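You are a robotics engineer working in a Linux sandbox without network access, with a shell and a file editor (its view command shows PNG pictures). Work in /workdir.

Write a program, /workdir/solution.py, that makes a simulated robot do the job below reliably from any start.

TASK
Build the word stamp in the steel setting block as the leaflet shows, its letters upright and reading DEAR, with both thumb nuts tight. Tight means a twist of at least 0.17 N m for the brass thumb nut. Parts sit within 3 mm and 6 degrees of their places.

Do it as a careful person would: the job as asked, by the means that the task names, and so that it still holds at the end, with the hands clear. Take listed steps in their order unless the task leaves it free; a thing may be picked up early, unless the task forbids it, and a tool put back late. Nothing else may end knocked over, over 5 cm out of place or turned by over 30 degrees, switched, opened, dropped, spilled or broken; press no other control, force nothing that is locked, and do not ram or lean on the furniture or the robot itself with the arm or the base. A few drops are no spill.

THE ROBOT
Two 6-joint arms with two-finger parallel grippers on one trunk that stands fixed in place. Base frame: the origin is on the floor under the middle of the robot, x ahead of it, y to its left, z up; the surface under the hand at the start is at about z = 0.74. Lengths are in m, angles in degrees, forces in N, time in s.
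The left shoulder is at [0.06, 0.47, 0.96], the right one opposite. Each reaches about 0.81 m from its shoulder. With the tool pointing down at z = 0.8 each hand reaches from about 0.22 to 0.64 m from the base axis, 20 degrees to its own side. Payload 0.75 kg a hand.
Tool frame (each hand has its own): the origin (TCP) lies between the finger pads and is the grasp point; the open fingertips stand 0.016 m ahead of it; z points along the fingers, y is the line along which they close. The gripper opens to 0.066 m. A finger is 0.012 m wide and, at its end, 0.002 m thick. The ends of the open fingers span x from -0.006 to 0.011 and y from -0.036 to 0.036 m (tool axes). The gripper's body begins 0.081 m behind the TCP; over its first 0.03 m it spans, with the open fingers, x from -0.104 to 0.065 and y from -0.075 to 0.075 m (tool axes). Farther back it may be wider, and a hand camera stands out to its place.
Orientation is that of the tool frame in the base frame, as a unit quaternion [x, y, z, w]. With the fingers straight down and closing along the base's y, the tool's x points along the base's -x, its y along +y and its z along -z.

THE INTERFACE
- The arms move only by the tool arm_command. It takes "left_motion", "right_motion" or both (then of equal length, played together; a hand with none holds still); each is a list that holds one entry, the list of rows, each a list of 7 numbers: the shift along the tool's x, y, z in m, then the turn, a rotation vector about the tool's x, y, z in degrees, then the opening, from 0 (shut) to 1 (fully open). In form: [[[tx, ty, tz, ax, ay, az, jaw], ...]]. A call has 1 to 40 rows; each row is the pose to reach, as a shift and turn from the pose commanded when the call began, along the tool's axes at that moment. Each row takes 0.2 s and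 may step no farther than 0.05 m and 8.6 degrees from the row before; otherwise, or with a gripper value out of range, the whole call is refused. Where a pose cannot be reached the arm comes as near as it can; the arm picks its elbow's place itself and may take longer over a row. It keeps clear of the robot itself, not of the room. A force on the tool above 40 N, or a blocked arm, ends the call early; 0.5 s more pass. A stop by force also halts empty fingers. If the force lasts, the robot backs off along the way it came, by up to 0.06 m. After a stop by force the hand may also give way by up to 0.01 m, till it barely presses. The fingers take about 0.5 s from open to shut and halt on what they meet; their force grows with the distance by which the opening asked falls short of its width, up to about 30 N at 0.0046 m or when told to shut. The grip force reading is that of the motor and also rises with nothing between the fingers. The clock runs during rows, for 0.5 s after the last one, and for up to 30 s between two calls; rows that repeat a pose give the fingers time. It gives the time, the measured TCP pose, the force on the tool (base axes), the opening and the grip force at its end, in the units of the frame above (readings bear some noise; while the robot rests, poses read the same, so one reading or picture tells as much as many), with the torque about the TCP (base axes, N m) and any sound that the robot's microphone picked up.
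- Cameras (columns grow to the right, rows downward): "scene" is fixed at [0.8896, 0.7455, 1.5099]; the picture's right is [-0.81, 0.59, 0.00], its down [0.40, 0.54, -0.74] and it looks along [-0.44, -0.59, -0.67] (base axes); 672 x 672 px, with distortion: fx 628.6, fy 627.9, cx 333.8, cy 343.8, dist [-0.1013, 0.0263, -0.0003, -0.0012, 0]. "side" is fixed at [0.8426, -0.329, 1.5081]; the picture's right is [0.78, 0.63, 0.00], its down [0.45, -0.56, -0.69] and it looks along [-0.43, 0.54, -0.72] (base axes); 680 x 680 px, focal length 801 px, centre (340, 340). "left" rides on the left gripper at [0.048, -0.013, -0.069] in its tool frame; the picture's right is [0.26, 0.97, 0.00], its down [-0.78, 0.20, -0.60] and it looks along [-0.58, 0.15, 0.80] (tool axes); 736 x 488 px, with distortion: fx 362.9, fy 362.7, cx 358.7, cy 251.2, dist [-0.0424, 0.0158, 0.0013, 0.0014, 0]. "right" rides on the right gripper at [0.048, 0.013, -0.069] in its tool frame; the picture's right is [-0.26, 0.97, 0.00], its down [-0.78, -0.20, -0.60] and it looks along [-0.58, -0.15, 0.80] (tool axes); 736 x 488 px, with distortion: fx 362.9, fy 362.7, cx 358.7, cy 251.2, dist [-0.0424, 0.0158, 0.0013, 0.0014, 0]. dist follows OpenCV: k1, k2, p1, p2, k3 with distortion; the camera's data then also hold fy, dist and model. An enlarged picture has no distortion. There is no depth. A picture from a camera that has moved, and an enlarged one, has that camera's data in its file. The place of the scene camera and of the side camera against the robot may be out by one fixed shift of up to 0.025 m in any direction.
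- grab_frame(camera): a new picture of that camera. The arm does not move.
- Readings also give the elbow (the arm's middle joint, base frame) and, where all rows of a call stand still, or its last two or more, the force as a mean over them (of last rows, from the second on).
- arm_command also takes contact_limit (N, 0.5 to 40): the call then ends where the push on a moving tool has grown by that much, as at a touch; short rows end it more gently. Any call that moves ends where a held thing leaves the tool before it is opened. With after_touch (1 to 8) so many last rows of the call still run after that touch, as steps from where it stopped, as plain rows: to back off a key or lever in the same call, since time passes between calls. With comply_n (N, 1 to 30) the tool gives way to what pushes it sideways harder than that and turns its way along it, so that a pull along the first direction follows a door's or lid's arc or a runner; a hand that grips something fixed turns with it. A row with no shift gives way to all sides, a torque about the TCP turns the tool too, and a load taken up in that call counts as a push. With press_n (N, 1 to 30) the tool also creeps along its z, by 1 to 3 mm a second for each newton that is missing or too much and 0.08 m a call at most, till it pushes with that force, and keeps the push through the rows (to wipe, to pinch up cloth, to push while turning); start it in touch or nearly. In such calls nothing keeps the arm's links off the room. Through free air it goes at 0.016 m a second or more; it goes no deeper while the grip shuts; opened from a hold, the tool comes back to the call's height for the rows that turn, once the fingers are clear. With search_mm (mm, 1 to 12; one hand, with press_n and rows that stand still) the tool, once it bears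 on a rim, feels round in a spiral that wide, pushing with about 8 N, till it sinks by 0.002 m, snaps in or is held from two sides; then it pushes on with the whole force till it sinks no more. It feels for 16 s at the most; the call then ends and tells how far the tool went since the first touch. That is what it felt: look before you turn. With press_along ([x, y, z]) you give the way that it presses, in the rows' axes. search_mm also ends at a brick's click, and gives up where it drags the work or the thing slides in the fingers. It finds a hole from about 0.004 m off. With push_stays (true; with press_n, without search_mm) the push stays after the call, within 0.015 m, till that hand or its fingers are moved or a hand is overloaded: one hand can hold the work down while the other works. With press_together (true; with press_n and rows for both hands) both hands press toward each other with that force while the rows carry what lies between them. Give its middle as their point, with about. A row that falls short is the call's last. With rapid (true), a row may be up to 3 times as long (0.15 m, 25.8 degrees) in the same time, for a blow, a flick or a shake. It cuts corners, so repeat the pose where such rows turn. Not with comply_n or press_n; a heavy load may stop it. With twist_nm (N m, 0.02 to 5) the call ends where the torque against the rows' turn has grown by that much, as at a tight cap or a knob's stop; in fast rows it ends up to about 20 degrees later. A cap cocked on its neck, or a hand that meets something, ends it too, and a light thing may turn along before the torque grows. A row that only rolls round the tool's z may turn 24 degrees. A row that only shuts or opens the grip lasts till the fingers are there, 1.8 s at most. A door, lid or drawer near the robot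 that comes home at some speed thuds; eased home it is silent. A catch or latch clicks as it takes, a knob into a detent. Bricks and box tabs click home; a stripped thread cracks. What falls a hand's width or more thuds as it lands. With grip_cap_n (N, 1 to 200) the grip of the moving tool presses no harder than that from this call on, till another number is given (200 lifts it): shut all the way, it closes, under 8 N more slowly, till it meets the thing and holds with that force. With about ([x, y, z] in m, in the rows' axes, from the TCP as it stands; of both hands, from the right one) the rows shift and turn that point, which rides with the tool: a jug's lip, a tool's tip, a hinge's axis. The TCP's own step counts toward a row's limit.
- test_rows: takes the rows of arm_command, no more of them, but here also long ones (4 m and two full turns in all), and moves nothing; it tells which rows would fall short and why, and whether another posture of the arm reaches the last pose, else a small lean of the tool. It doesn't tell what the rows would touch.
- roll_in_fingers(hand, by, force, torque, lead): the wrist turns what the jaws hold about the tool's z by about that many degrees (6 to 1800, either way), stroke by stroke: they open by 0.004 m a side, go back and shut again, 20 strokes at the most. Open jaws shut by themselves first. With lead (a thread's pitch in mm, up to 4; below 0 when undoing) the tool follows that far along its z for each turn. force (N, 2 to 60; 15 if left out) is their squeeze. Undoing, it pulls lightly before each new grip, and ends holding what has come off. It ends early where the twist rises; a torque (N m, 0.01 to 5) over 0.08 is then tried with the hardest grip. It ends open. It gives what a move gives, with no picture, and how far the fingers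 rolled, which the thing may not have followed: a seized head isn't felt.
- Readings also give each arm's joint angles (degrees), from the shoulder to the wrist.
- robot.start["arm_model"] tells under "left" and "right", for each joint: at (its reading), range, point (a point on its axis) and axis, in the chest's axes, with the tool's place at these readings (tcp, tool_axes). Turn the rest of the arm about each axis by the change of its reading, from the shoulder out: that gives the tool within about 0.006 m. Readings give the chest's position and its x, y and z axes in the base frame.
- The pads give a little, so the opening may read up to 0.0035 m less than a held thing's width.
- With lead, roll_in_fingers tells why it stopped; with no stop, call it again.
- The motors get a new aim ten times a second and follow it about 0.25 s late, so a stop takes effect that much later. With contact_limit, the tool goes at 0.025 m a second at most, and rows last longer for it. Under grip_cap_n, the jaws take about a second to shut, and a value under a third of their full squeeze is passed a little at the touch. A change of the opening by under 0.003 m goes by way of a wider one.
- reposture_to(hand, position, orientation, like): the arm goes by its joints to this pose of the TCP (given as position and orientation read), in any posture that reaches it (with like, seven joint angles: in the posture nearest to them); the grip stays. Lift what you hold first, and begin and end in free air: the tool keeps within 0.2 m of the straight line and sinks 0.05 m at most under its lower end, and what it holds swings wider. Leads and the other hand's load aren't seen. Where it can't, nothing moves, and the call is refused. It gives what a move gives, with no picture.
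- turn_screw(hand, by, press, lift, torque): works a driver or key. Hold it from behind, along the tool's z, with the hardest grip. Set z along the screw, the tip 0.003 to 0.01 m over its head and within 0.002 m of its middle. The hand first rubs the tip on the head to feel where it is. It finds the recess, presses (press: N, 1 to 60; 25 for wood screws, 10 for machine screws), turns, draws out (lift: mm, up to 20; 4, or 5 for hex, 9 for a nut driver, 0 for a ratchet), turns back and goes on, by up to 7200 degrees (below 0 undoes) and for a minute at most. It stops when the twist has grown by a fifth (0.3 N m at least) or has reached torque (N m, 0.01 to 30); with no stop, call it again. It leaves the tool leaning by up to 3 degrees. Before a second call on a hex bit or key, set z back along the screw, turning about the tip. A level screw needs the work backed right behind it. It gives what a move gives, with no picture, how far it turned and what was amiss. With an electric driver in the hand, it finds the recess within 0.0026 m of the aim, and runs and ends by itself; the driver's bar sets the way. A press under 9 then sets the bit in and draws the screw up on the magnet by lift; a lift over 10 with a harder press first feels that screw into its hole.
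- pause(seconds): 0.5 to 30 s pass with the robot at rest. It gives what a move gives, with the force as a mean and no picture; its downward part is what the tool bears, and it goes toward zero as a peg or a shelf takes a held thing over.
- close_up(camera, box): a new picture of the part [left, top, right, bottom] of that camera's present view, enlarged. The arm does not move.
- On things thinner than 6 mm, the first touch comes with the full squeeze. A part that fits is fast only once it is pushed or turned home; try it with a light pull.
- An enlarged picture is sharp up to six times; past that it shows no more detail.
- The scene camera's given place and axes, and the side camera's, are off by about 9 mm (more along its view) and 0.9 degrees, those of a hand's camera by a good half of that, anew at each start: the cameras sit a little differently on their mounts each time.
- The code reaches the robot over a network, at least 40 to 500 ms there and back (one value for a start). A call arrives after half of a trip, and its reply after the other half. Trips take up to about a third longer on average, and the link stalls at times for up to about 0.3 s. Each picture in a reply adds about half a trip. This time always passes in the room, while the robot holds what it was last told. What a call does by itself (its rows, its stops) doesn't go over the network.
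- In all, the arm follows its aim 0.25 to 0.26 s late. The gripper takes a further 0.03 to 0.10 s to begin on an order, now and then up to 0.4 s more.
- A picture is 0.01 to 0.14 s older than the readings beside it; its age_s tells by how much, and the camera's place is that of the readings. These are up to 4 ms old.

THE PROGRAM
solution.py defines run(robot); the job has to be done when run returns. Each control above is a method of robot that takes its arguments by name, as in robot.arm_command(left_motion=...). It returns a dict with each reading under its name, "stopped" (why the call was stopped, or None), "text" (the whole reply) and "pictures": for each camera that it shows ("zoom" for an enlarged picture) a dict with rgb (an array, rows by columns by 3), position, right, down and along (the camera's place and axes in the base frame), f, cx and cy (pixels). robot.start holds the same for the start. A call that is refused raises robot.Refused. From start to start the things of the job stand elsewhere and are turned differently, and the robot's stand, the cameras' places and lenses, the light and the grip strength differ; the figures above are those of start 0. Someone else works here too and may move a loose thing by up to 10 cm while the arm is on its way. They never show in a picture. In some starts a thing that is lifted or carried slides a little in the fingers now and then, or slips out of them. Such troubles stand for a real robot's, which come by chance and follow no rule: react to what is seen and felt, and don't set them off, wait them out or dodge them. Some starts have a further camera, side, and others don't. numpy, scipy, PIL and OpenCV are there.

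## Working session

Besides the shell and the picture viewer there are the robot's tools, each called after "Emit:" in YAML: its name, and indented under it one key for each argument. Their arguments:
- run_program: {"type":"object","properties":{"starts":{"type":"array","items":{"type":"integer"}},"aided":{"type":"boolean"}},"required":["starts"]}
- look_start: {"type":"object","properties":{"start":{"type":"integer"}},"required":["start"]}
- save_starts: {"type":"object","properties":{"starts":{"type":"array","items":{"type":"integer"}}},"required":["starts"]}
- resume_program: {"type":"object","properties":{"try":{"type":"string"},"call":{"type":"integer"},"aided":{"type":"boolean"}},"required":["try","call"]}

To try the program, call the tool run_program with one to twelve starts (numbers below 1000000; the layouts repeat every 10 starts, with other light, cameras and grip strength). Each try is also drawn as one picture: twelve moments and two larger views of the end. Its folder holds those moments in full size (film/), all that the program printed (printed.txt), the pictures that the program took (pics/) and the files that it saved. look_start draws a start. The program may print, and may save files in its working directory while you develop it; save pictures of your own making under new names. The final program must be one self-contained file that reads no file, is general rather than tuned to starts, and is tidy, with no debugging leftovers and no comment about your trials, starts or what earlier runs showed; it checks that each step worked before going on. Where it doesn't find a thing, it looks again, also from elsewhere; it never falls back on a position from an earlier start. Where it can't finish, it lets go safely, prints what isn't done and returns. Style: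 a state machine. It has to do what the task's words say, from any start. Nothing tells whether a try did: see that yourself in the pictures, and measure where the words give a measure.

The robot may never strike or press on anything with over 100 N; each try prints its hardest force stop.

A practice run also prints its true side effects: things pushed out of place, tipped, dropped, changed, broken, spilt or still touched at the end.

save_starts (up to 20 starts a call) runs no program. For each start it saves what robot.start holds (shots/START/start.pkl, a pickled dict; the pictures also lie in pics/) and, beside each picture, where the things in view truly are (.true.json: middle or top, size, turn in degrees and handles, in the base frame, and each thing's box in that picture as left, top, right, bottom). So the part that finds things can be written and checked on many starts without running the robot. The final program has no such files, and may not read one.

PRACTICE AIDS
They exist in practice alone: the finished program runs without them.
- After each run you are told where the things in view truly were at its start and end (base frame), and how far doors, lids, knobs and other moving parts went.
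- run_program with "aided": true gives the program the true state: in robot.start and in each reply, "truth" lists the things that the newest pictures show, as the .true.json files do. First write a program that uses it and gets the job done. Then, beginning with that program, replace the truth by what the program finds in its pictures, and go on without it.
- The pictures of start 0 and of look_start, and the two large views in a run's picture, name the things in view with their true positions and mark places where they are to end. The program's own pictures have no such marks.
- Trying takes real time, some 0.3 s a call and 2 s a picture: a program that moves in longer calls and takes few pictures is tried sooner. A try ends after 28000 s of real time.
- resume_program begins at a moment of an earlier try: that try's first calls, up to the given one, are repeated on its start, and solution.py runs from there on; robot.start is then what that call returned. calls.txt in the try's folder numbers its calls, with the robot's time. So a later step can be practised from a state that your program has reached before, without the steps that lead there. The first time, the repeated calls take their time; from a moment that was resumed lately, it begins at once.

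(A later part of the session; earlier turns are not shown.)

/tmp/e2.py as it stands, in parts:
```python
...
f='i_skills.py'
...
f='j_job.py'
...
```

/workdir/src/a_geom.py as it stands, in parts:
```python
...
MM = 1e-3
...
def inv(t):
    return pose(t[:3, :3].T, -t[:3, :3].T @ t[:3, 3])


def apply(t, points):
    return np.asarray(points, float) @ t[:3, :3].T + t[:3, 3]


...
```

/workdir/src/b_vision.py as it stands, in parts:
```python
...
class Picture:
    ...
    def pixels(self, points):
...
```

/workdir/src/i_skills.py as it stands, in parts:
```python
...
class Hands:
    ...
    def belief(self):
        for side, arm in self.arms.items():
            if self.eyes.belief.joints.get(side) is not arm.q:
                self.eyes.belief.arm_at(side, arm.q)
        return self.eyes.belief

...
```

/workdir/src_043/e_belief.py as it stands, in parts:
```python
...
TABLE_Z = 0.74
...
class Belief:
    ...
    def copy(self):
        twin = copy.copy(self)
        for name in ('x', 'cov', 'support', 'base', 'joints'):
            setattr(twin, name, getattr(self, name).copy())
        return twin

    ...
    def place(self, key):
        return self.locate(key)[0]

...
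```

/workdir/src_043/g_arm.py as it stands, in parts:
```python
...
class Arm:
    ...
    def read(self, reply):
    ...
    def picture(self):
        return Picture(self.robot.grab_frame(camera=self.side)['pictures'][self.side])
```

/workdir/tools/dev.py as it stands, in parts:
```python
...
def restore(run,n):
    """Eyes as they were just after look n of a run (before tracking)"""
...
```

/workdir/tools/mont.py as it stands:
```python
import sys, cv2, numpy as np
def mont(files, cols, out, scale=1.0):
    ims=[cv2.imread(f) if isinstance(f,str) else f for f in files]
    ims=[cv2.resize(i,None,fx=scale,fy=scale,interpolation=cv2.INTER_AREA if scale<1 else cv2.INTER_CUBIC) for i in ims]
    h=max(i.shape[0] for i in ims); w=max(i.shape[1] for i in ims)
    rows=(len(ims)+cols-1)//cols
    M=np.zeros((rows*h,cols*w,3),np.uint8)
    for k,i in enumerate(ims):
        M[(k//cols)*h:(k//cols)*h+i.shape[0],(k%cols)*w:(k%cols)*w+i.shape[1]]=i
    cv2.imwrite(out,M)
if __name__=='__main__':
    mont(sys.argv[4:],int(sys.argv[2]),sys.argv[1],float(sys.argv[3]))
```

```bash
cd /workdir; cat tools/dev.py; cat exp/t_find.py; cat exp/t_find2.py; cat exp/x_tip.py; cat tools/devlog.py
```

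```text
import sys,json,pickle,glob,time,os
sys.path.insert(0,'/workdir/tools')
from mont import mont
for f in sorted(glob.glob('/workdir/src/[a-z]_*.py')): exec(compile(open(f).read(),f,'exec'))
np.set_printoptions(precision=2,suppress=True,linewidth=170)
def loadpic(base):
    d=json.load(open(base+'.json')); d['rgb']=cv2.imread(base+'.png')[:,:,::-1]; return Picture(d)
def loadpk(f):
    d=pickle.load(open(f,'rb')); return Picture(d['pic']),d['r']
def truepose(x,y,yaw,z=0.74): return shift(x,y,z)@turn('z',yaw)
def draw(pic,items,scale=1,others=(),img=None):
    im=cv2.resize(pic.rgb[:,:,::-1].astype(np.uint8),None,fx=scale,fy=scale,interpolation=cv2.INTER_CUBIC) if img is None else img
    im=np.ascontiguousarray(im)
    for shape,place in items:
        e=Edges(pic,shape,place,others,3,piece_px=7)
        if not e.count: continue
        g,w=e.match(np.zeros(e.count),1.0)
        for p,ww in zip(e.origin,w):
            cv2.circle(im,tuple(int(round(v*16)) for v in (p+.5)*scale-.5),16,(0,255,0) if ww>0.15 else (255,0,255),-1,cv2.LINE_AA,4)
    return im
def overlay(eyes,scale=1):
    B=eyes.belief; im=draw(eyes.picture,[(eyes.fingers,B.between(eyes.camera,eyes.side)[0])],scale)
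    for p in eyes.parts:
        if B.knows(p): im=draw(eyes.picture,[(p.look.shape,B.between(eyes.camera,p)[0])],scale,eyes.screens(B,[p]),im)
    return im
def P6(v): return pose_of(np.r_[np.array(v[:3])*MM,np.radians(v[3:6])])
def S6(T): return step_of(T)*[1e3,1e3,1e3,57.296,57.296,57.296]
def toolof(r,side): return pose(Rotation.from_quat(r[side+'_orientation']).as_matrix(),r[side+'_position'])
NAMES={'steel setting block':0,'letter frame':1,'red stamp handle':2,'letter block':3,'brass thumb nut':7,'stamp leaflet':9}
def layout(s):
    """true poses of the parts of a layout, in make_parts order"""
    best={}
    for st in (s%10,s%10+10):
        for f in sorted(glob.glob(f'/workdir/shots/{st}/pics/*.true.json')):
            T=json.load(open(f))['things']
            for n,i in NAMES.items():
                L=[truepose(*t['centre'][:2],t['yaw']) for t in T if t['name']==n]
                if len(L)>len(best.get(i,[])): best[i]=L
    return [t for i in sorted(best) for t in best[i]]
def errors(eyes,truth):
    out=[]
    for i,p in enumerate(eyes.parts):
        if not eyes.belief.knows(p): out.append('--'); continue
        if i>=len(truth): out.append('(%.3f,%.3f,%.0f)'%(*eyes.belief.place(p)[:2,3],yaw_of(eyes.belief.place(p)))); continue
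        T=eyes.belief.place(p); c=[truth[7],truth[8]] if i in(7,8) else [truth[i]]
        t=min(c,key=lambda t:np.linalg.norm((t-T)[:3,3])); d=(T-t)[:3,3]*1e3
        out.append('%.1f,%.1f,%.0f'%(d[0],d[1],wrap(yaw_of(T)-yaw_of(t),p.look.period)))
    return ' | '.join(out)
PARTS=make_parts()
def restore(run,n):
    """Eyes as they were just after look n of a run (before tracking)"""
    d=pickle.load(open(f'{run}/v{n:03d}.pkl','rb')); ix=lambda k:PARTS[k] if isinstance(k,int) else k
    E=Eyes(PARTS); B=E.belief; B.x,B.cov,B.joints=d['x'],d['cov'],d['joints']
    B.support={ix(k):ix(v) for k,v in d['support'].items()}; B.base={ix(k):v for k,v in d['base'].items()}
    f=sorted((x for x in glob.glob(f'{run}/pics/*.json') if '/000_' not in x and 'true' not in x),key=lambda x:int(os.path.basename(x).split('_')[0]))[looks(run).index(n)]
    E.show(d['side'],loadpic(f[:-5]),B.joints[d['side']],d['opening']); E.bare=np.unpackbits(d['bare'])[:E.bare.size].reshape(E.bare.shape)>0
    [p.assume(k) for p,k in zip(PARTS,d.get('postures',[0]*10))]
    E.truth=d['truth']; return E
def looks(run): return sorted(int(os.path.basename(f)[1:-4]) for f in glob.glob(run+'/v*.pkl'))
def load_state(run,name):
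    """(eyes, dump) at the start of a state"""
    d=pickle.load(open(f'{run}/{name}.pkl','rb')); ix=lambda k:PARTS[k] if isinstance(k,int) else k
    E=Eyes(PARTS); B=E.belief; B.x,B.cov,B.joints=d['x'],d['cov'],d['joints']
    B.support={ix(k):ix(v) for k,v in d['support'].items()}; B.base={ix(k):v for k,v in d['base'].items()}
    E.bare=np.unpackbits(d['bare'])[:E.bare.size].reshape(E.bare.shape)>0
    return E,d
exec(open('/workdir/tools/dev.py').read())
run,n,i=sys.argv[1],int(sys.argv[2]),int(sys.argv[3])
E=restore(run,n); part=PARTS[i]
_S=Sight.__init__
def S(s,*a): _S(s,*a); print('     Sight %.2f %.2f'%(s.score,s.weakest),S6(E.belief.place(E.camera)@s.place))
Sight.__init__=S
_P=Eyes.painted
def P(s,*a): r=_P(s,*a); print('     painted',r); return r
Eyes.painted=P
print('belief',S6(E.belief.place(part)), 'sd',np.sqrt(np.diag(E.belief.expect(E.camera,part)[1]))*[1e3,1e3,1e3,57,57,57])
if '-c' in sys.argv: print('confirm_all',[p for p in PARTS[:-1] if p is not part and E.belief.knows(p) and E.confirm(p)]); print('belief',S6(E.belief.place(part)), 'sd',np.sqrt(np.diag(E.belief.expect(E.camera,part)[1]))*[1e3,1e3,1e3,57,57,57])
print('track',E.track(part,STANDING))
print('find',E.find(part,around(E.belief.place(part)[:,3],.12)))
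exec(open('/workdir/tools/dev.py').read())
run,i=sys.argv[1],int(sys.argv[2])
_S=Sight.__init__
def S(s,*a): _S(s,*a); print('     Sight %.2f %.2f'%(s.score,s.weakest),S6(E.belief.place(E.camera)@s.place))
Sight.__init__=S
_P=Eyes.painted
def P(s,look,place,others):
    r=_P(s,look,place,others)
    spots = apply(place, look.spots); px=s.picture.pixels(spots)
    print('     painted',r); return r
Eyes.painted=P
_cc=np.corrcoef
def cc(a,b): r=_cc(a,b); print('       corr %.2f'%r[0,1]); return r
np.corrcoef=cc
for n in sys.argv[3:]:
    E=restore(run,int(n)); part=PARTS[i]; print('look',n)
    for p in PARTS[:-1]:
        if p is not part and E.belief.knows(p): Sight.__init__=_S; E.confirm(p); Sight.__init__=S
    print('find',E.find(part,ZONE))
MOST_TROUBLES=12
def _until(job,part,state,done):
    for _ in range(40):
        try: state=getattr(job,state.name.lower())()
        except Trouble as t:
            print(state.name,t); job.troubles+=1; state=State.RECOVER
            if job.troubles>6: raise
        if state is State.CHOOSE and part not in job.missing() and done(): return
        if state is State.RETREAT: raise Trouble('gave up')
def _topple(job,part,at,deep,width,ways,spins):
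    import random
    job.steps=[(part,Work.PLACE)]; job.tries=0
    keep=part.postures[part.posture]; post=part.posture
    part.holds=righting_holds(part.look,at,deep,width,ways,spins)
    for _ in range(3):
        room=job.hands.room([part]); part.posture=1
        spots=list(free_spots(job.eyes,room,part)); part.posture=post; random.Random(int(job.hands.arms['left'].reply['clock']*10)).shuffle(spots)
        picks=holds_on(room,part)
        job.move=next((m for m in (plan_setting_down(room,part,picks,[s]) for s in spots) if m and room.cost(m.side,job.belief.place(TABLE)@m.place,m.hold,LEAVE_GAP)<5),None)
        print('TOPPLE',part,len(picks),_mv(job.move))
        if job.move is None: part.assume(post); return False
        if job.hands.reach(job.move): break
    job.hands.grasp(job.move); job.hands.set_down(job.move); job.hands.lose(part)
    _until(job,part,State.SURVEY,lambda:True)
    print('  -> posture',part.posture,S6(job.belief.place(part))); return True
def _run(robot):
    job=Job(robot); job.draws=9; job.rise(); job.survey()
    a,b=job.nuts
    def right(p):
        job.steps=[(p,Work.PLACE)]; job.tries=0
        if p.posture: _until(job,p,State.CHOOSE,lambda:p.posture==0)
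        print('RIGHTED',p,p.posture,S6(job.belief.place(p)),'tries',job.tries)
    S=range(0,360,30); W=[(-38,-82,0),(-42,-82,0)]
    for scene in range(3):
        try:
            if scene==0: _topple(job,a,(0,0,10),3.5,25,W,S); right(a)
            if scene==1:
                _topple(job,b,(0,0,10),3.5,25,W,S)
                if b.posture==1: _topple(job,b,(0,0,12.5),4,25,[(-20,-60,0),(-30,-60,0)],(0,))
                right(b)
            if scene==2: _topple(job,job.handle,(0,0,43.8),5,26.4,[(-45,-80,0),(-50,-85,0),(-40,-75,.5)],(0,180)); right(job.handle)
        except Trouble as t:
            print('FAILED',scene,t); job.troubles=0; job.recover(); job.survey()
    job.retreat()
# ---- dev logging (appended at build time only)
import sys,pickle,time,traceback,os
np.set_printoptions(precision=2,suppress=True,linewidth=200)
_LOG=open('log.txt','w'); _N=[0]; _J=[None]
def log(*a): print(*a,file=_LOG,flush=True)
def S6(T): return step_of(T)*[1e3,1e3,1e3,57.296,57.296,57.296]
def draw(pic,items,others=(),img=None):
    im=np.ascontiguousarray(pic.rgb[:,:,::-1].astype(np.uint8)) if img is None else img
    for shape,place in items:
        e=Edges(pic,shape,place,others,3,piece_px=9)
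        if not e.count: continue
        g,w=e.match(np.zeros(e.count),1.0)
        for p,ww in zip(e.origin,w):
            cv2.circle(im,tuple(int(round(v*16)) for v in p),14,(0,255,0) if ww>0.15 else (255,0,255),-1,cv2.LINE_AA,4)
    return im
def overlay(eyes):
    B=eyes.belief; im=draw(eyes.picture,[(eyes.fingers,B.between(eyes.camera,eyes.side)[0])])
    for p in eyes.parts:
        if B.knows(p): im=draw(eyes.picture,[(p.look.shape,B.between(eyes.camera,p)[0])],eyes.screens(B,[p]),im)
    return im
_pend=[None]
def _flush():
    if _pend[0]:
        eyes,name=_pend[0]; _pend[0]=None
        im=overlay(eyes); cv2.putText(im,name,(5,20),0,.6,(0,255,255),2); cv2.imwrite(name+'.jpg',im)
def _wrap(cls,name,after=None,before=None):
    f=getattr(cls,name)
    def g(self,*a,**k):
        if before: before(self,*a,**k)
        r=f(self,*a,**k)
        if after: after(self,r,*a,**k)
        return r
    setattr(cls,name,g)
def _call(self,r,control,**k):
    _N[0]+=1
    if control not in('grab_frame','close_up'):
        log('   #%d t%.0f %s %s xyz'%(_N[0],r['clock'],self.side[0],control[:4]),self.tool[:3,3]*1e3,'F',np.array(r.get(self.side+'_mean force',r[self.side+'_ft_force'])),'w %.1f'%(self.opening*1e3),'g %.0f'%r[self.side+'_gripper_force'],r['stopped'] or '', *[l for l in r['text'].split('\n') if 'sound' in l or 'heard' in l or 'short' in l])
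    if control=='roll_in_fingers': log(r['text'])
_wrap(Arm,'call',_call,lambda s,c,**k:_flush())
_wrap(Arm,'picture',lambda s,r,*a:_N.__setitem__(0,_N[0]+1),lambda s,*a:_flush())
_L={}
_wrap(Sight,'__init__',lambda s,r,*a:_L.__setitem__('s',s))
_wrap(Belief,'learn',lambda s,r,c,k,si,z:_L.update(chi=r,l=si))
def _look(self,r,side):
    _pend[0]=(self.eyes,'v%03d'%_N[0]); log('  look v%03d'%_N[0],side)
    B=self.eyes.belief; P=self.parts; ix=lambda k:P.index(k) if k in P else k
    pickle.dump(dict(x=B.x,cov=B.cov,support={ix(k):ix(v) for k,v in B.support.items()},base={ix(k):v for k,v in B.base.items()},joints=B.joints,postures=[p.posture for p in P],side=side,opening=self.arms[side].opening,bare=np.packbits(self.eyes.bare),truth=self.arms[side].reply.get('truth')),open('v%03d.pkl'%_N[0],'wb'))
_wrap(Hands,'look',_look)
def _rel(self,part):
    B=self.belief
    if not B.knows(part): return ''
    return '%s %s'%(B.support[part],S6(B.between(B.support[part],part)[0]))
_sight=Eyes.sight
def _s(self,belief,part,slack,pinned=False,least=.3):
    r=_sight(self,belief,part,slack,pinned,least); s=_L['s']
    sh=self.share(belief,part,s.place) if not pinned and s.score else 0
    if sh and (slack.any() or (not r and sh>max(least,.3))): log('     sight',part,'ok' if r else 'NO','%.2f,%.2f/%.2f'%(s.score,s.weakest,sh),'moved',S6(inv(belief.between(self.camera,part)[0])@s.place))
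    return r
Eyes.sight=_s
_wrap(Eyes,'track',lambda s,r,p,*a,**k:r and log('      ->',p,'on',_rel(s,p),'chi %.0f'%_L['chi']))
_wrap(Eyes,'agrees',lambda s,r,p,*a:r or log('      surprise',p,'%.0f'%_L['chi']))
def _roll(s,r,move,level,stops,free,**k):
    arm=s.arms[move.side]; log('      roll%s q5 %.0f twist %.3f T %.3f Fz %.0f h %.2f lvl %.1f'%('' if free else '*',arm.q[5],arm.sign*(arm.q[5]-arm.aim[5])*.107,arm.torque,arm.push,s.height(move)*1e3,level*1e3),'astray',s.astray(move).round(1),'lag',(arm.aim-arm.q)[1:3],*(['bias',arm.bias[:5]] if free else []),r or '')
_wrap(Hands,'roll',_roll)
_wrap(Hands,'wind_back',lambda s,r,move,*a:log('      wound h %.2f turns %.2f gap %.2f'%(s.height(move)*1e3,s.turns.get(move.part,0),s.belief.between(s.parts[2],move.part)[0][2,3]*1e3-PLATE_TOP),'astray',s.astray(move).round(1),'handle',_rel(s,s.parts[2]),'block',S6(s.belief.place(s.parts[0]))[[0,1,5]]))
_wrap(Arm,'haul',lambda s,r,p:log('      haul lag',s.aim-s.q,'miss',p[-1]-s.q))
_wrap(Hands,'tighten',lambda s,r,m,t:log('      tightened to',t,'loose',r))
MOST_TROUBLES=9
_wrap(Hands,'sector',lambda s,r,*a:log('      sector',np.array(r)))
_wrap(Hands,'draw',None,lambda s,m,way:log('      draw',way*1e3))
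_wrap(Hands,'insert',lambda s,r,m,*a:log('      inserted',r,'%.1f'%(s.height(m)*1e3)))
_wrap(Job,'seat_of',lambda s,r,p:log('      sits',p,r is not None,_rel(s,p)))
_wrap(Arm,'trim',None,lambda s,c:log('      trim',c))
_wrap(Eyes,'find',lambda s,r,p,*a,**k:log('     find',p,r,*(['posture %d'%p.posture] if p.posture else []),*(['%.2f,%.2f'%(_L['l'].score,_L['l'].weakest),_rel(s,p)] if r else [])))
_wrap(Job,'examine',lambda s,r,p:log('     examined',p,r,p.posture))
_wrap(Eyes,'gauge_fingers',lambda s,r:log('     gauge',r))
_OFF=['']
_wrap(Hands,'offset',lambda s,r,key,goal:log('      off',key,r[0]*1e3,np.degrees(r[1])) if sys._getframe(2).f_code.co_name in('lower','centre') else None)
def _mv(m): return 'None' if m is None or m.hold is None else '%s %s hold %s -> %s %s'%(m.part,m.side,np.r_[m.hold.tool[:3,3]*1e3,yaw_of(m.hold.tool@turn('y',180)),angle_between(m.hold.tool[:3,2],-UP)],m.support,S6(m.place))
def _dump(job,state):
    B=job.eyes.belief; P=job.parts; ix=lambda k:P.index(k) if k in P else k; m=job.move
    plain=lambda o:{k:v for k,v in vars(o).items() if isinstance(v,(int,float,str,set,np.ndarray,np.floating))}
    pickle.dump(dict(x=B.x,cov=B.cov,support={ix(k):ix(v) for k,v in B.support.items()},base={ix(k):v for k,v in B.base.items()},joints=B.joints,bare=np.packbits(job.eyes.bare),
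        postures=[p.posture for p in P],arms={s:plain(a) for s,a in job.hands.arms.items()},hands=plain(job.hands),lost={ix(k):v for k,v in job.hands.lost.items()},turns={ix(k):v for k,v in job.hands.turns.items()},steps=[(ix(p),w.name) for p,w in job.steps],job=plain(job),state=state,
        move=m and (ix(m.part),m.side,m.part.holds.index(m.hold) if m.hold in m.part.holds else 0,ix(m.support),m.place)),open('s%03d_%s.pkl'%(_N[0],state),'wb'))
class _Start:
    """robot whose start holds what a fresh Arm needs"""
    def __init__(s,robot,run):
        import json
        s._r=robot; s.start=dict(robot.start); s.start['pictures']={}
        for side in SIDES:
            d=json.load(open(run+'/pics/000_%s.json'%side)) if os.path.exists(run+'/pics/000_%s.json'%side) else json.load(open('/workdir/start0/pics/000_%s.json'%side)); d['rgb']=np.zeros((8,8,3)); s.start['pictures'][side]=d
    def __getattr__(s,k): return getattr(s._r,k)
def load_job(robot,run,name):
    run='/workdir/runs/'+run; d=pickle.load(open(run+'/'+name+'.pkl','rb')); job=Job(_Start(robot,run)); P=job.parts; ix=lambda k:P[k] if isinstance(k,int) else k
    [p.assume(k) for p,k in zip(P,d.get('postures',[]))]
    B=job.eyes.belief; B.x,B.cov,B.joints=d['x'],d['cov'],d['joints']; _N[0]=int(name[1:4])
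    B.support={ix(k):ix(v) for k,v in d['support'].items()}; B.base={ix(k):v for k,v in d['base'].items()}
    job.eyes.bare=np.unpackbits(d['bare'])[:job.eyes.bare.size].reshape(job.eyes.bare.shape)>0
    for s,a in job.hands.arms.items():
        if 'arms' in d: vars(a).update({k:v for k,v in d['arms'][s].items() if k not in('q','tool')})
    if 'arms' in d:
        vars(job.hands).update(d['hands']); m=d['move']
        if 'steps' in d: job.steps=[(P[i],Work[w]) for i,w in d['steps']]; vars(job).update(d['job']); job.hands.lost={P[k]:v for k,v in d['lost'].items()}; job.hands.turns={P[k]:v for k,v in d.get('turns',{}).items()}
        else: job.steps=job.steps[len(d['done']):]
        if m:
            if isinstance(m[2],int): h=P[m[0]].holds[m[2]]
            else: h=Hold((0,0,0),0,0,0,0); vars(h).update(m[2])
            job.move=Move(P[m[0]],m[1],h,ix(m[3]),m[4])
        job.hands.look(m[1] if m else 'left')
    return job,d
for _st in State:
    if hasattr(Job,_st.name.lower()):
        _wrap(Job,_st.name.lower(),(lambda s,r:log('  move',_mv(s.move))) if _st.name=='CHOOSE' else None,(lambda n:lambda s:(log('==',n,s.move.part if s.move else '','at',_N[0],'cpu %.0f'%time.process_time()),_dump(s,n)))(_st.name))
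_ti=Trouble.__init__
def _t(self,*a): log('!! TROUBLE',*a); _ti(self,*a)
Trouble.__init__=_t
_print=print
def print(*a,**k):
    _print(*a,**k)
    if 'file' not in k: log('>>',*a)
_run=run
def run(robot):
    try: _run(robot)
    finally: _flush()
```

```bash
cd /workdir; grep -n "examined\|find .*nut\|TOPPLE\|RIGHTED\|FAILED\|-> posture" runs/044_start122/log.txt | head -60; ls runs/044_start122/v*.jpg | wc -l
```

```text
18:     find first nut False
19:     find second nut False
24:     find first nut True 0.76,0.72 table [391.19 -59.56   0.     0.    -0.    -0.  ]
25:     find second nut False
29:     find second nut False
34:     find second nut True 0.67,0.66 table [ 388.38 -126.84    0.      0.     -0.     -0.  ]
37:>> TOPPLE first nut 23 first nut right hold [  5.42  -9.39  17.39 -60.    38.  ] -> table [428.58 -75.05  11.62 -23.19 -86.54  72.88]
89:     find first nut True posture 1 0.89,0.86 table [427.73 -87.87  -0.    -0.    -0.   127.2 ]
98:     find first nut True posture 1 0.91,0.89 table [428.56 -87.8   -0.    -0.    -0.   124.72]
99:     examined first nut True 1
100:>>   -> posture 1 [428.56 -87.8  739.59  -0.    -0.   124.72]
150:     find first nut True 0.72,0.70 table [320.59  -9.35   0.    -0.    -0.    -0.  ]
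154:     find first nut True posture 2 0.70,0.67 table [323.46  -9.6    0.    -0.    -0.    -0.  ]
155:     examined first nut True 2
163:     find first nut False posture 2
174:     find first nut True 0.94,0.91 table [320.77  -9.33   0.     0.    -0.    -0.  ]
177:     find first nut True 0.76,0.73 table [320.58  -9.31   0.     0.    -0.01  -0.01]
178:     examined first nut True 0
179:>> RIGHTED first nut 0 [320.58  -9.31 739.52   0.    -0.01  -0.01] tries 2
180:>> TOPPLE second nut 31 second nut right hold [  -5.42   -9.39   17.39 -120.     38.  ] -> table [368.58 -84.95  11.62 -86.54 -23.19  72.88]
227:     find second nut True posture 1 0.78,0.75 table [ 358.77  -80.38   -0.      0.     -0.   -110.73]
231:     find second nut True posture 1 0.82,0.78 table [358.57 -80.37   0.     0.     0.    60.3 ]
232:     examined second nut True 1
233:>>   -> posture 1 [358.57 -80.37 739.45   0.     0.    60.3 ]
234:>> TOPPLE second nut 4 second nut right hold [  0.    -9.46  20.89 -90.    30.  ] -> table [389.38 -85.41   4.33 -54.22 -31.3   54.22]
276:     find second nut True posture 2 0.81,0.80 table [381.9  -76.24  -0.     0.    -0.     0.  ]
279:     find second nut True posture 2 0.91,0.86 table [381.91 -76.35  -0.01   0.    -0.     0.01]
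280:     examined second nut True 2
281:>>   -> posture 2 [381.91 -76.35 739.41   0.    -0.     0.01]
289:     find second nut False posture 2
300:     find second nut True posture 2 0.85,0.82 table [382.11 -76.25  -0.     0.    -0.     0.  ]
303:     find second nut True posture 2 0.85,0.79 table [382.07 -76.33  -0.01   0.    -0.     0.  ]
304:     examined second nut True 2
312:     find second nut False posture 2
323:     find second nut True posture 2 0.78,0.77 table [381.99 -76.17  -0.     0.    -0.     0.  ]
326:     find second nut True posture 2 0.88,0.83 table [381.97 -76.28  -0.01   0.    -0.     0.01]
327:     examined second nut True 2
335:     find second nut False posture 2
346:     find second nut True 0.94,0.91 table [379.4  -75.81  -0.     0.    -0.     0.  ]
350:     find second nut True posture 2 0.82,0.79 table [381.99 -76.29  -0.01   0.     0.     0.  ]
351:     examined second nut True 2
359:     find second nut False posture 2
370:     find second nut True posture 2 0.81,0.80 table [382.07 -76.11  -0.     0.    -0.     0.  ]
373:     find second nut True posture 2 0.82,0.74 table [382.03 -76.23  -0.01   0.     0.     0.  ]
374:     examined second nut True 2
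382:     find second nut False posture 2
393:     find second nut True posture 2 0.85,0.82 table [381.98 -76.13  -0.     0.    -0.     0.  ]
396:     find second nut True posture 2 0.88,0.82 table [381.97 -76.22  -0.01   0.    -0.     0.01]
397:     examined second nut True 2
405:     find second nut False posture 2
408:>> FAILED 1 the second nut is not where it was
417:     find second nut True posture 2 0.85,0.82 table [382.01 -76.11  -0.     0.    -0.     0.  ]
420:     find second nut True posture 2 0.94,0.90 table [382.   -76.21  -0.01   0.    -0.     0.01]
421:     examined second nut True 2
422:>> TOPPLE handle 5 handle left hold [  0.   -10.13  49.66 -90.    40.  ] -> table [ 441.15 -156.64   13.52  -73.18  -19.61   25.55]
477:     find first nut False
479:     examined handle True 1
480:>>   -> posture 1 [ 427.44 -132.56  739.15    0.04    0.01   29.11]
545:>> FAILED 2 there is no way to get at the handle
51
```

```bash
cd /workdir; for s in 150 153 156 147 148 122; do echo == $s; grep -B6 "examined" runs/044_start$s/log.txt | grep "look v\|examined\|find" ; done | cut -c1-150
```

```text
== 150
     find letter E True 0.82,0.78 table [ 334.71 -165.11    0.     -0.      0.    -83.72]
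     find first nut True 0.83,0.82 table [ 443.84 -133.04    0.      0.     -0.     -0.  ]
     find second nut False
  look v015 right
     find first nut True 0.73,0.72 table [ 443.64 -135.17    0.      0.     -0.01    0.  ]
     examined first nut True 0
  look v052 right
     find first nut False posture 1
  look v054 right
     find first nut False posture 1
     examined first nut False 0
     find letter A False
     find first nut True posture 1 0.72,0.70 table [321.6  -78.31  -0.    -0.    -0.    31.62]
  look v060 right
     find first nut True posture 1 0.73,0.73 table [ 318.44  -80.38    0.      0.     -0.01 -151.23]
     examined first nut True 1
     find letter D True 0.98,0.96 table [ 480.41  226.49    0.     -0.      0.   -170.03]
     find letter A True 0.94,0.90 table [316.07 215.14   0.     0.    -0.     5.5 ]
     examined letter D True 0
     examined letter A True 0
  look v088 right
     find first nut True 0.78,0.77 table [345.97  -5.81   0.    -0.    -0.    -0.  ]
  look v090 right
     find first nut True 0.68,0.66 table [346.01  -5.71   0.01  -0.    -0.01  -0.  ]
     examined first nut True 0
  look v098 right
     find second nut True 0.82,0.80 table [290.43  83.85   0.    -0.    -0.    -0.  ]
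  look v100 right
     find second nut True 0.64,0.62 table [290.61  83.93   0.01  -0.    -0.01  -0.02]
     examined second nut True 0
  look v108 right
     find handle True 0.88,0.86 table [494.   -63.27   0.     0.01  -0.    16.26]
  look v110 right
     find handle True 0.92,0.86 table [493.96 -63.29   0.     0.04  -0.01  16.4 ]
     examined handle True 0
== 153
  look v043 left
     find first nut True posture 1 0.80,0.71 table [441.   157.59   0.    -0.    -0.    88.73]
  look v045 left
     find first nut True posture 1 0.92,0.91 table [441.38 157.19  -0.     0.     0.    88.55]
     examined first nut True 1
  look v068 left
     find first nut True posture 2 0.64,0.62 table [348.64  28.08  -0.     0.    -0.     0.  ]
  look v070 left
     find first nut True 0.77,0.76 table [345.38  27.66   0.     0.    -0.01  -0.  ]
     examined first nut True 0
  look v100 right
     find letter E False
     find second nut True posture 1 0.81,0.77 table [359.67 -17.07  -0.    -0.01  -0.01  59.77]
     examined second nut True 1
  look v119 right
     find second nut True 0.67,0.62 table [384.06 -32.52   0.     0.    -0.    -0.  ]
  look v121 right
     find second nut True 0.81,0.79 table [384.16 -32.53   0.     0.    -0.01   0.  ]
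     examined second nut True 0
== 156
  look v043 left
     find first nut True posture 1 0.72,0.45 table [419.24  45.03   0.    -0.    -0.   177.36]
  look v045 left
     find first nut True posture 1 0.90,0.89 table [421.55  44.86   0.     0.     0.   177.68]
     examined first nut True 1
  look v071 right
     find first nut True 0.83,0.79 table [322.76 -30.92   0.    -0.    -0.    -0.  ]
  look v073 right
     find first nut True 0.81,0.79 table [322.99 -30.78   0.    -0.    -0.01  -0.01]
     examined first nut True 0
     find second nut False posture 1
  look v107 right
     find second nut True posture 1 0.88,0.85 table [346.08  12.74   0.    -0.     0.   -63.75]
     examined second nut True 1
     find second nut True posture 2 0.80,0.79 table [402.73 -77.06  -0.    -0.     0.     0.  ]
  look v132 right
     find second nut True posture 2 0.79,0.72 table [402.9  -77.24  -0.01   0.     0.    -0.  ]
     examined second nut True 2
  look v156 right
     find second nut True posture 2 0.83,0.81 table [380.08 -37.26  -0.     0.     0.     0.  ]
  look v158 right
     find second nut True posture 2 0.85,0.80 table [380.08 -37.16  -0.01   0.     0.     0.01]
     examined second nut True 2
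  look v168 right
     find second nut True posture 2 0.86,0.86 table [380.19 -37.39  -0.    -0.     0.     0.  ]
  look v170 right
     find second nut True posture 2 0.85,0.76 table [380.25 -37.35  -0.01   0.     0.     0.01]
     examined second nut True 2
  look v180 right
     find second nut True posture 2 0.86,0.83 table [380.26 -37.34  -0.    -0.     0.     0.  ]
  look v182 right
     find second nut True posture 2 0.88,0.83 table [380.32 -37.34  -0.01   0.     0.     0.01]
     examined second nut True 2
  look v192 right
     find second nut True posture 2 0.85,0.84 table [380.31 -37.41  -0.    -0.     0.     0.  ]
  look v194 right
     find second nut True posture 2 0.79,0.73 table [380.37 -37.4   -0.01  -0.     0.     0.  ]
     examined second nut True 2
  look v204 right
     find second nut True posture 2 0.86,0.86 table [380.34 -37.38  -0.    -0.     0.     0.  ]
  look v206 right
     find second nut True posture 2 0.88,0.88 table [380.37 -37.33  -0.01   0.     0.     0.01]
     examined second nut True 2
  look v216 right
     find second nut True posture 2 0.79,0.75 table [380.35 -37.37  -0.    -0.     0.     0.  ]
  look v218 right
     find second nut True posture 2 0.85,0.83 table [380.43 -37.35  -0.01   0.     0.     0.01]
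     examined second nut True 2
  look v228 right
     find second nut True posture 2 0.82,0.80 table [380.39 -37.41  -0.    -0.     0.     0.  ]
  look v230 right
     find second nut True posture 2 0.79,0.73 table [380.44 -37.37  -0.01   0.     0.     0.01]
     examined second nut True 2
  look v259 right
     find second nut True posture 1 0.94,0.92 table [382.31   1.58   0.    -0.    -0.    29.25]
  look v261 right
     find second nut True posture 1 0.90,0.82 table [382.3    1.35  -0.01  -0.01  -0.    30.05]
     examined second nut True 1
  look v285 right
     find second nut True 0.78,0.77 table [351.86  16.35   0.    -0.    -0.    -0.  ]
  look v287 right
     find second nut True 0.81,0.76 table [351.99  16.37   0.     0.    -0.     0.  ]
     examined second nut True 0
== 147
  look v041 right
     find first nut True posture 1 1.00,1.00 table [416.05 -93.36   0.    -0.    -0.   147.78]
  look v043 right
     find first nut True posture 1 0.90,0.81 table [416.66 -93.29  -0.01  -0.    -0.02 145.92]
     examined first nut True 1
  look v069 right
     find first nut True 0.89,0.81 table [282.46  -3.58   0.     0.     0.    -0.  ]
  look v071 right
     find first nut True 0.76,0.76 table [282.51  -3.64   0.     0.    -0.    -0.  ]
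     examined first nut True 0
  look v097 right
     find second nut True posture 1 0.89,0.86 table [323.49 -57.46   0.     0.     0.01 177.13]
  look v100 right
     find second nut True posture 1 0.91,0.89 table [323.66 -57.44   0.     0.     0.01 179.08]
     examined second nut True 1
     find second nut True posture 1 0.90,0.67 table [344.86 -60.56  -0.     0.     0.   176.86]
  look v120 right
     find second nut True posture 1 0.83,0.81 table [352.86 -61.01   0.     0.     0.01 178.61]
     examined second nut True 1
  look v150 left
     find handle True posture 1 0.83,0.82 table [285.88 201.3    0.     0.04  -0.04 -90.45]
  look v152 left
     find handle True posture 1 0.86,0.57 table [285.76 201.18   0.02   0.1   -0.04 -90.25]
     examined handle True 1
  look v176 right
     find handle True posture 1 0.93,0.83 table [ 320.02 -102.02   -0.01    0.07   -0.04  -90.62]
  look v178 right
     find handle True posture 1 0.94,0.87 table [ 320.11 -102.08    0.      0.14   -0.1   -90.65]
     examined handle True 1
== 148
  look v056 right
     find first nut True posture 1 0.78,0.72 table [ 440.29  -17.27    0.     -0.      0.   -163.11]
  look v058 right
     find first nut True posture 1 0.87,0.84 table [ 443.82  -16.1    -0.      0.     -0.   -150.73]
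     examined first nut True 1
  look v086 right
     find first nut False posture 1
  look v089 right
     find first nut False posture 1
     examined first nut False 0
     find letter E False
     find letter E False
     find first nut True posture 1 0.70,0.67 table [361.59  -7.72   0.    -0.    -0.   162.46]
  look v093 right
     find first nut True 0.71,0.68 table [361.92  -8.13  -0.02   0.01  -0.   163.  ]
     examined first nut True 0
  look v096 left
     find letter D True 0.87,0.82 table [397.1  331.36   0.     0.     0.    25.51]
     find letter E False
     find letter E False
     find letter E False
     find letter E False
     examined letter D True 0
     find letter E False
     find letter E False
     find letter E False
  look v116 left
     find letter E True 0.72,0.67 table [504.48 304.54   0.    -0.    -0.   -86.08]
     examined letter E True 0
  look v146 right
     find second nut True posture 1 0.72,0.72 table [ 399.11   21.03   -0.     -0.      0.   -179.7 ]
  look v148 right
     find second nut True posture 1 0.74,0.68 table [399.24  21.92   0.    -0.    -0.    27.07]
     examined second nut True 1
  look v177 right
     find second nut True 0.83,0.79 table [339.08  43.86   0.    -0.    -0.    -0.  ]
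  look v179 right
     find second nut True 0.81,0.79 table [339.1   43.94   0.     0.    -0.01   0.  ]
     examined second nut True 0
  look v203 left
     find handle True posture 1 0.88,0.68 table [471.43  36.12  -0.    -0.02   0.01  57.84]
  look v206 right
     find handle True posture 1 0.90,0.87 table [471.42  36.06   0.     0.02   0.05  57.86]
     examined handle True 1
== 122
     find letter E False
     find first nut True posture 1 0.91,0.89 table [428.56 -87.8   -0.    -0.    -0.   124.72]
     examined first nut True 1
  look v068 right
     find first nut True 0.72,0.70 table [320.59  -9.35   0.    -0.    -0.    -0.  ]
  look v070 right
     find first nut True posture 2 0.70,0.67 table [323.46  -9.6    0.    -0.    -0.    -0.  ]
     examined first nut True 2
  look v078 right
     find first nut True 0.94,0.91 table [320.77  -9.33   0.     0.    -0.    -0.  ]
  look v080 right
     find first nut True 0.76,0.73 table [320.58  -9.31   0.     0.    -0.01  -0.01]
     examined first nut True 0
  look v105 right
     find second nut True posture 1 0.78,0.75 table [ 358.77  -80.38   -0.      0.     -0.   -110.73]
  look v107 right
     find second nut True posture 1 0.82,0.78 table [358.57 -80.37   0.     0.     0.    60.3 ]
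     examined second nut True 1
  look v130 right
     find second nut True posture 2 0.81,0.80 table [381.9  -76.24  -0.     0.    -0.     0.  ]
  look v132 right
     find second nut True posture 2 0.91,0.86 table [381.91 -76.35  -0.01   0.    -0.     0.01]
     examined second nut True 2
  look v140 right
     find second nut True posture 2 0.85,0.82 table [382.11 -76.25  -0.     0.    -0.     0.  ]
  look v142 right
     find second nut True posture 2 0.85,0.79 table [382.07 -76.33  -0.01   0.    -0.     0.  ]
     examined second nut True 2
  look v150 right
     find second nut True posture 2 0.78,0.77 table [381.99 -76.17  -0.     0.    -0.     0.  ]
  look v152 right
     find second nut True posture 2 0.88,0.83 table [381.97 -76.28  -0.01   0.    -0.     0.01]
     examined second nut True 2
  look v160 right
     find second nut True 0.94,0.91 table [379.4  -75.81  -0.     0.    -0.     0.  ]
  look v162 right
     find second nut True posture 2 0.82,0.79 table [381.99 -76.29  -0.01   0.     0.     0.  ]
     examined second nut True 2
  look v170 right
     find second nut True posture 2 0.81,0.80 table [382.07 -76.11  -0.     0.    -0.     0.  ]
  look v172 right
     find second nut True posture 2 0.82,0.74 table [382.03 -76.23  -0.01   0.     0.     0.  ]
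     examined second nut True 2
  look v180 right
     find second nut True posture 2 0.85,0.82 table [381.98 -76.13  -0.     0.    -0.     0.  ]
  look v182 right
     find second nut True posture 2 0.88,0.82 table [381.97 -76.22  -0.01   0.    -0.     0.01]
     examined second nut True 2
  look v190 right
     find second nut True posture 2 0.85,0.82 table [382.01 -76.11  -0.     0.    -0.     0.  ]
  look v192 right
     find second nut True posture 2 0.94,0.90 table [382.   -76.21  -0.01   0.    -0.     0.01]
     examined second nut True 2
  look v222 right
     find first nut False
     find handle True posture 1 0.78,0.76 table [ 427.44 -132.56    0.      0.04    0.01   29.11]
     examined handle True 1
```

```bash
cd /workdir; cat > exp/t_crop.py <<'E'
exec(open('/workdir/tools/dev.py').read())
# crops of nuts: args run:look:x:y
ims=[]
for a in sys.argv[2:]:
    s,n,x,y=a.split(':'); run='runs/044_start'+s; E=restore(run,int(n))
    p=apply(inv(E.belief.place(E.camera)),(float(x)*MM,float(y)*MM,TABLE_Z+.008)); c=E.picture.pixels(p); r=int(.024*E.picture.f[0]/p[2])
    im=cv2.getRectSubPix(E.picture.rgb[:,:,::-1].astype(np.uint8).copy(),(2*r,2*r),tuple(map(float,c)))
    im=cv2.resize(im,(300,300),interpolation=cv2.INTER_CUBIC); cv2.putText(im,a,(3,14),0,.5,(0,255,255),1); ims.append(im)
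while len(ims)%4: ims.append(ims[0]*0)
cv2.imwrite(sys.argv[1],np.vstack([np.hstack(ims[i:i+4]) for i in range(0,len(ims),4)]))
E
python exp/t_crop.py /tmp/c.png 122:68:320:-9 122:70:320:-9 122:78:320:-9 122:80:320:-9 122:130:382:-76 122:132:382:-76 122:160:382:-76 122:138:382:-76 150:98:290:84 150:100:290:84 153:68:345:28 153:70:345:28; sed -n 281,300p runs/044_start122/log.txt | cut -c1-170
```

```text
>>   -> posture 2 [381.91 -76.35 739.41   0.    -0.     0.01]
== CHOOSE second nut at 132 cpu 105
      sits second nut False table [381.91 -76.35  -0.01   0.    -0.     0.01]
  move second nut right hold [ -9.93   5.73  15.68 150.    38.  ] -> table [360.     7.39  12.31  72.07  41.61 -49.59]
== PICK second nut at 132 cpu 107
   #133 t401 r arm_ xyz [368.3 -74.9 810. ] F [-0.91 -1.95  1.44] w 66.1 g 0 
  look v134 right
     sight second nut NO 0.62,0.55/0.89 moved [ 0.21  0.39 -0.01 -0.02  0.06  0.02]
     find second nut False posture 2
!! TROUBLE the second nut is not where it was
>> PICK the second nut is not where it was
== RECOVER second nut at 134 cpu 109
   #135 t405 r arm_ xyz [368.3 -74.8 809.6] F [-0.84 -1.83  1.06] w 66.1 g 0 
   #136 t407 r arm_ xyz [368.5 -73.8 858.7] F [ 0.77  0.38 -2.75] w 66.1 g 0 
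   #137 t408 r arm_ xyz [368.3 -73.6 859.4] F [ 0.83  0.63 -2.5 ] w 66.1 g 0 
   #138 t409 r repo xyz [368.2 -73.4 859.5] F [1.  1.6 0.6] w 66.1 g 0 
== SURVEY second nut at 138 cpu 109
   #139 t418 r arm_ xyz [266.2 -77.4 931.6] F [ 2.42  4.59 -0.3 ] w 66.1 g 0 
  look v140 right
     find second nut True posture 2 0.85,0.82 table [382.11 -76.25  -0.     0.    -0.     0.  ]Traceback (most recent call last):
  File "/workdir/exp/t_crop.py", line 5, in <module>
    s,n,x,y=a.split(':'); run='runs/044_start'+s; E=restore(run,int(n))
                                                    ~~~~~~~^^^^^^^^^^^^
  File "<string>", line 52, in restore
FileNotFoundError: [Errno 2] No such file or directory: 'runs/044_start122/v138.pkl'
```

View /tmp/c.png

```text
The path /tmp/c.png does not exist. Please provide a valid path.
```

```bash
cd /workdir; python exp/t_crop.py /tmp/c.png 122:68:320:-9 122:70:320:-9 122:78:320:-9 122:80:320:-9 122:130:382:-76 122:132:382:-76 122:160:382:-76 122:134:382:-76 150:98:290:84 150:100:290:84 153:68:345:28 153:70:345:28
```

```text
(no output)
```

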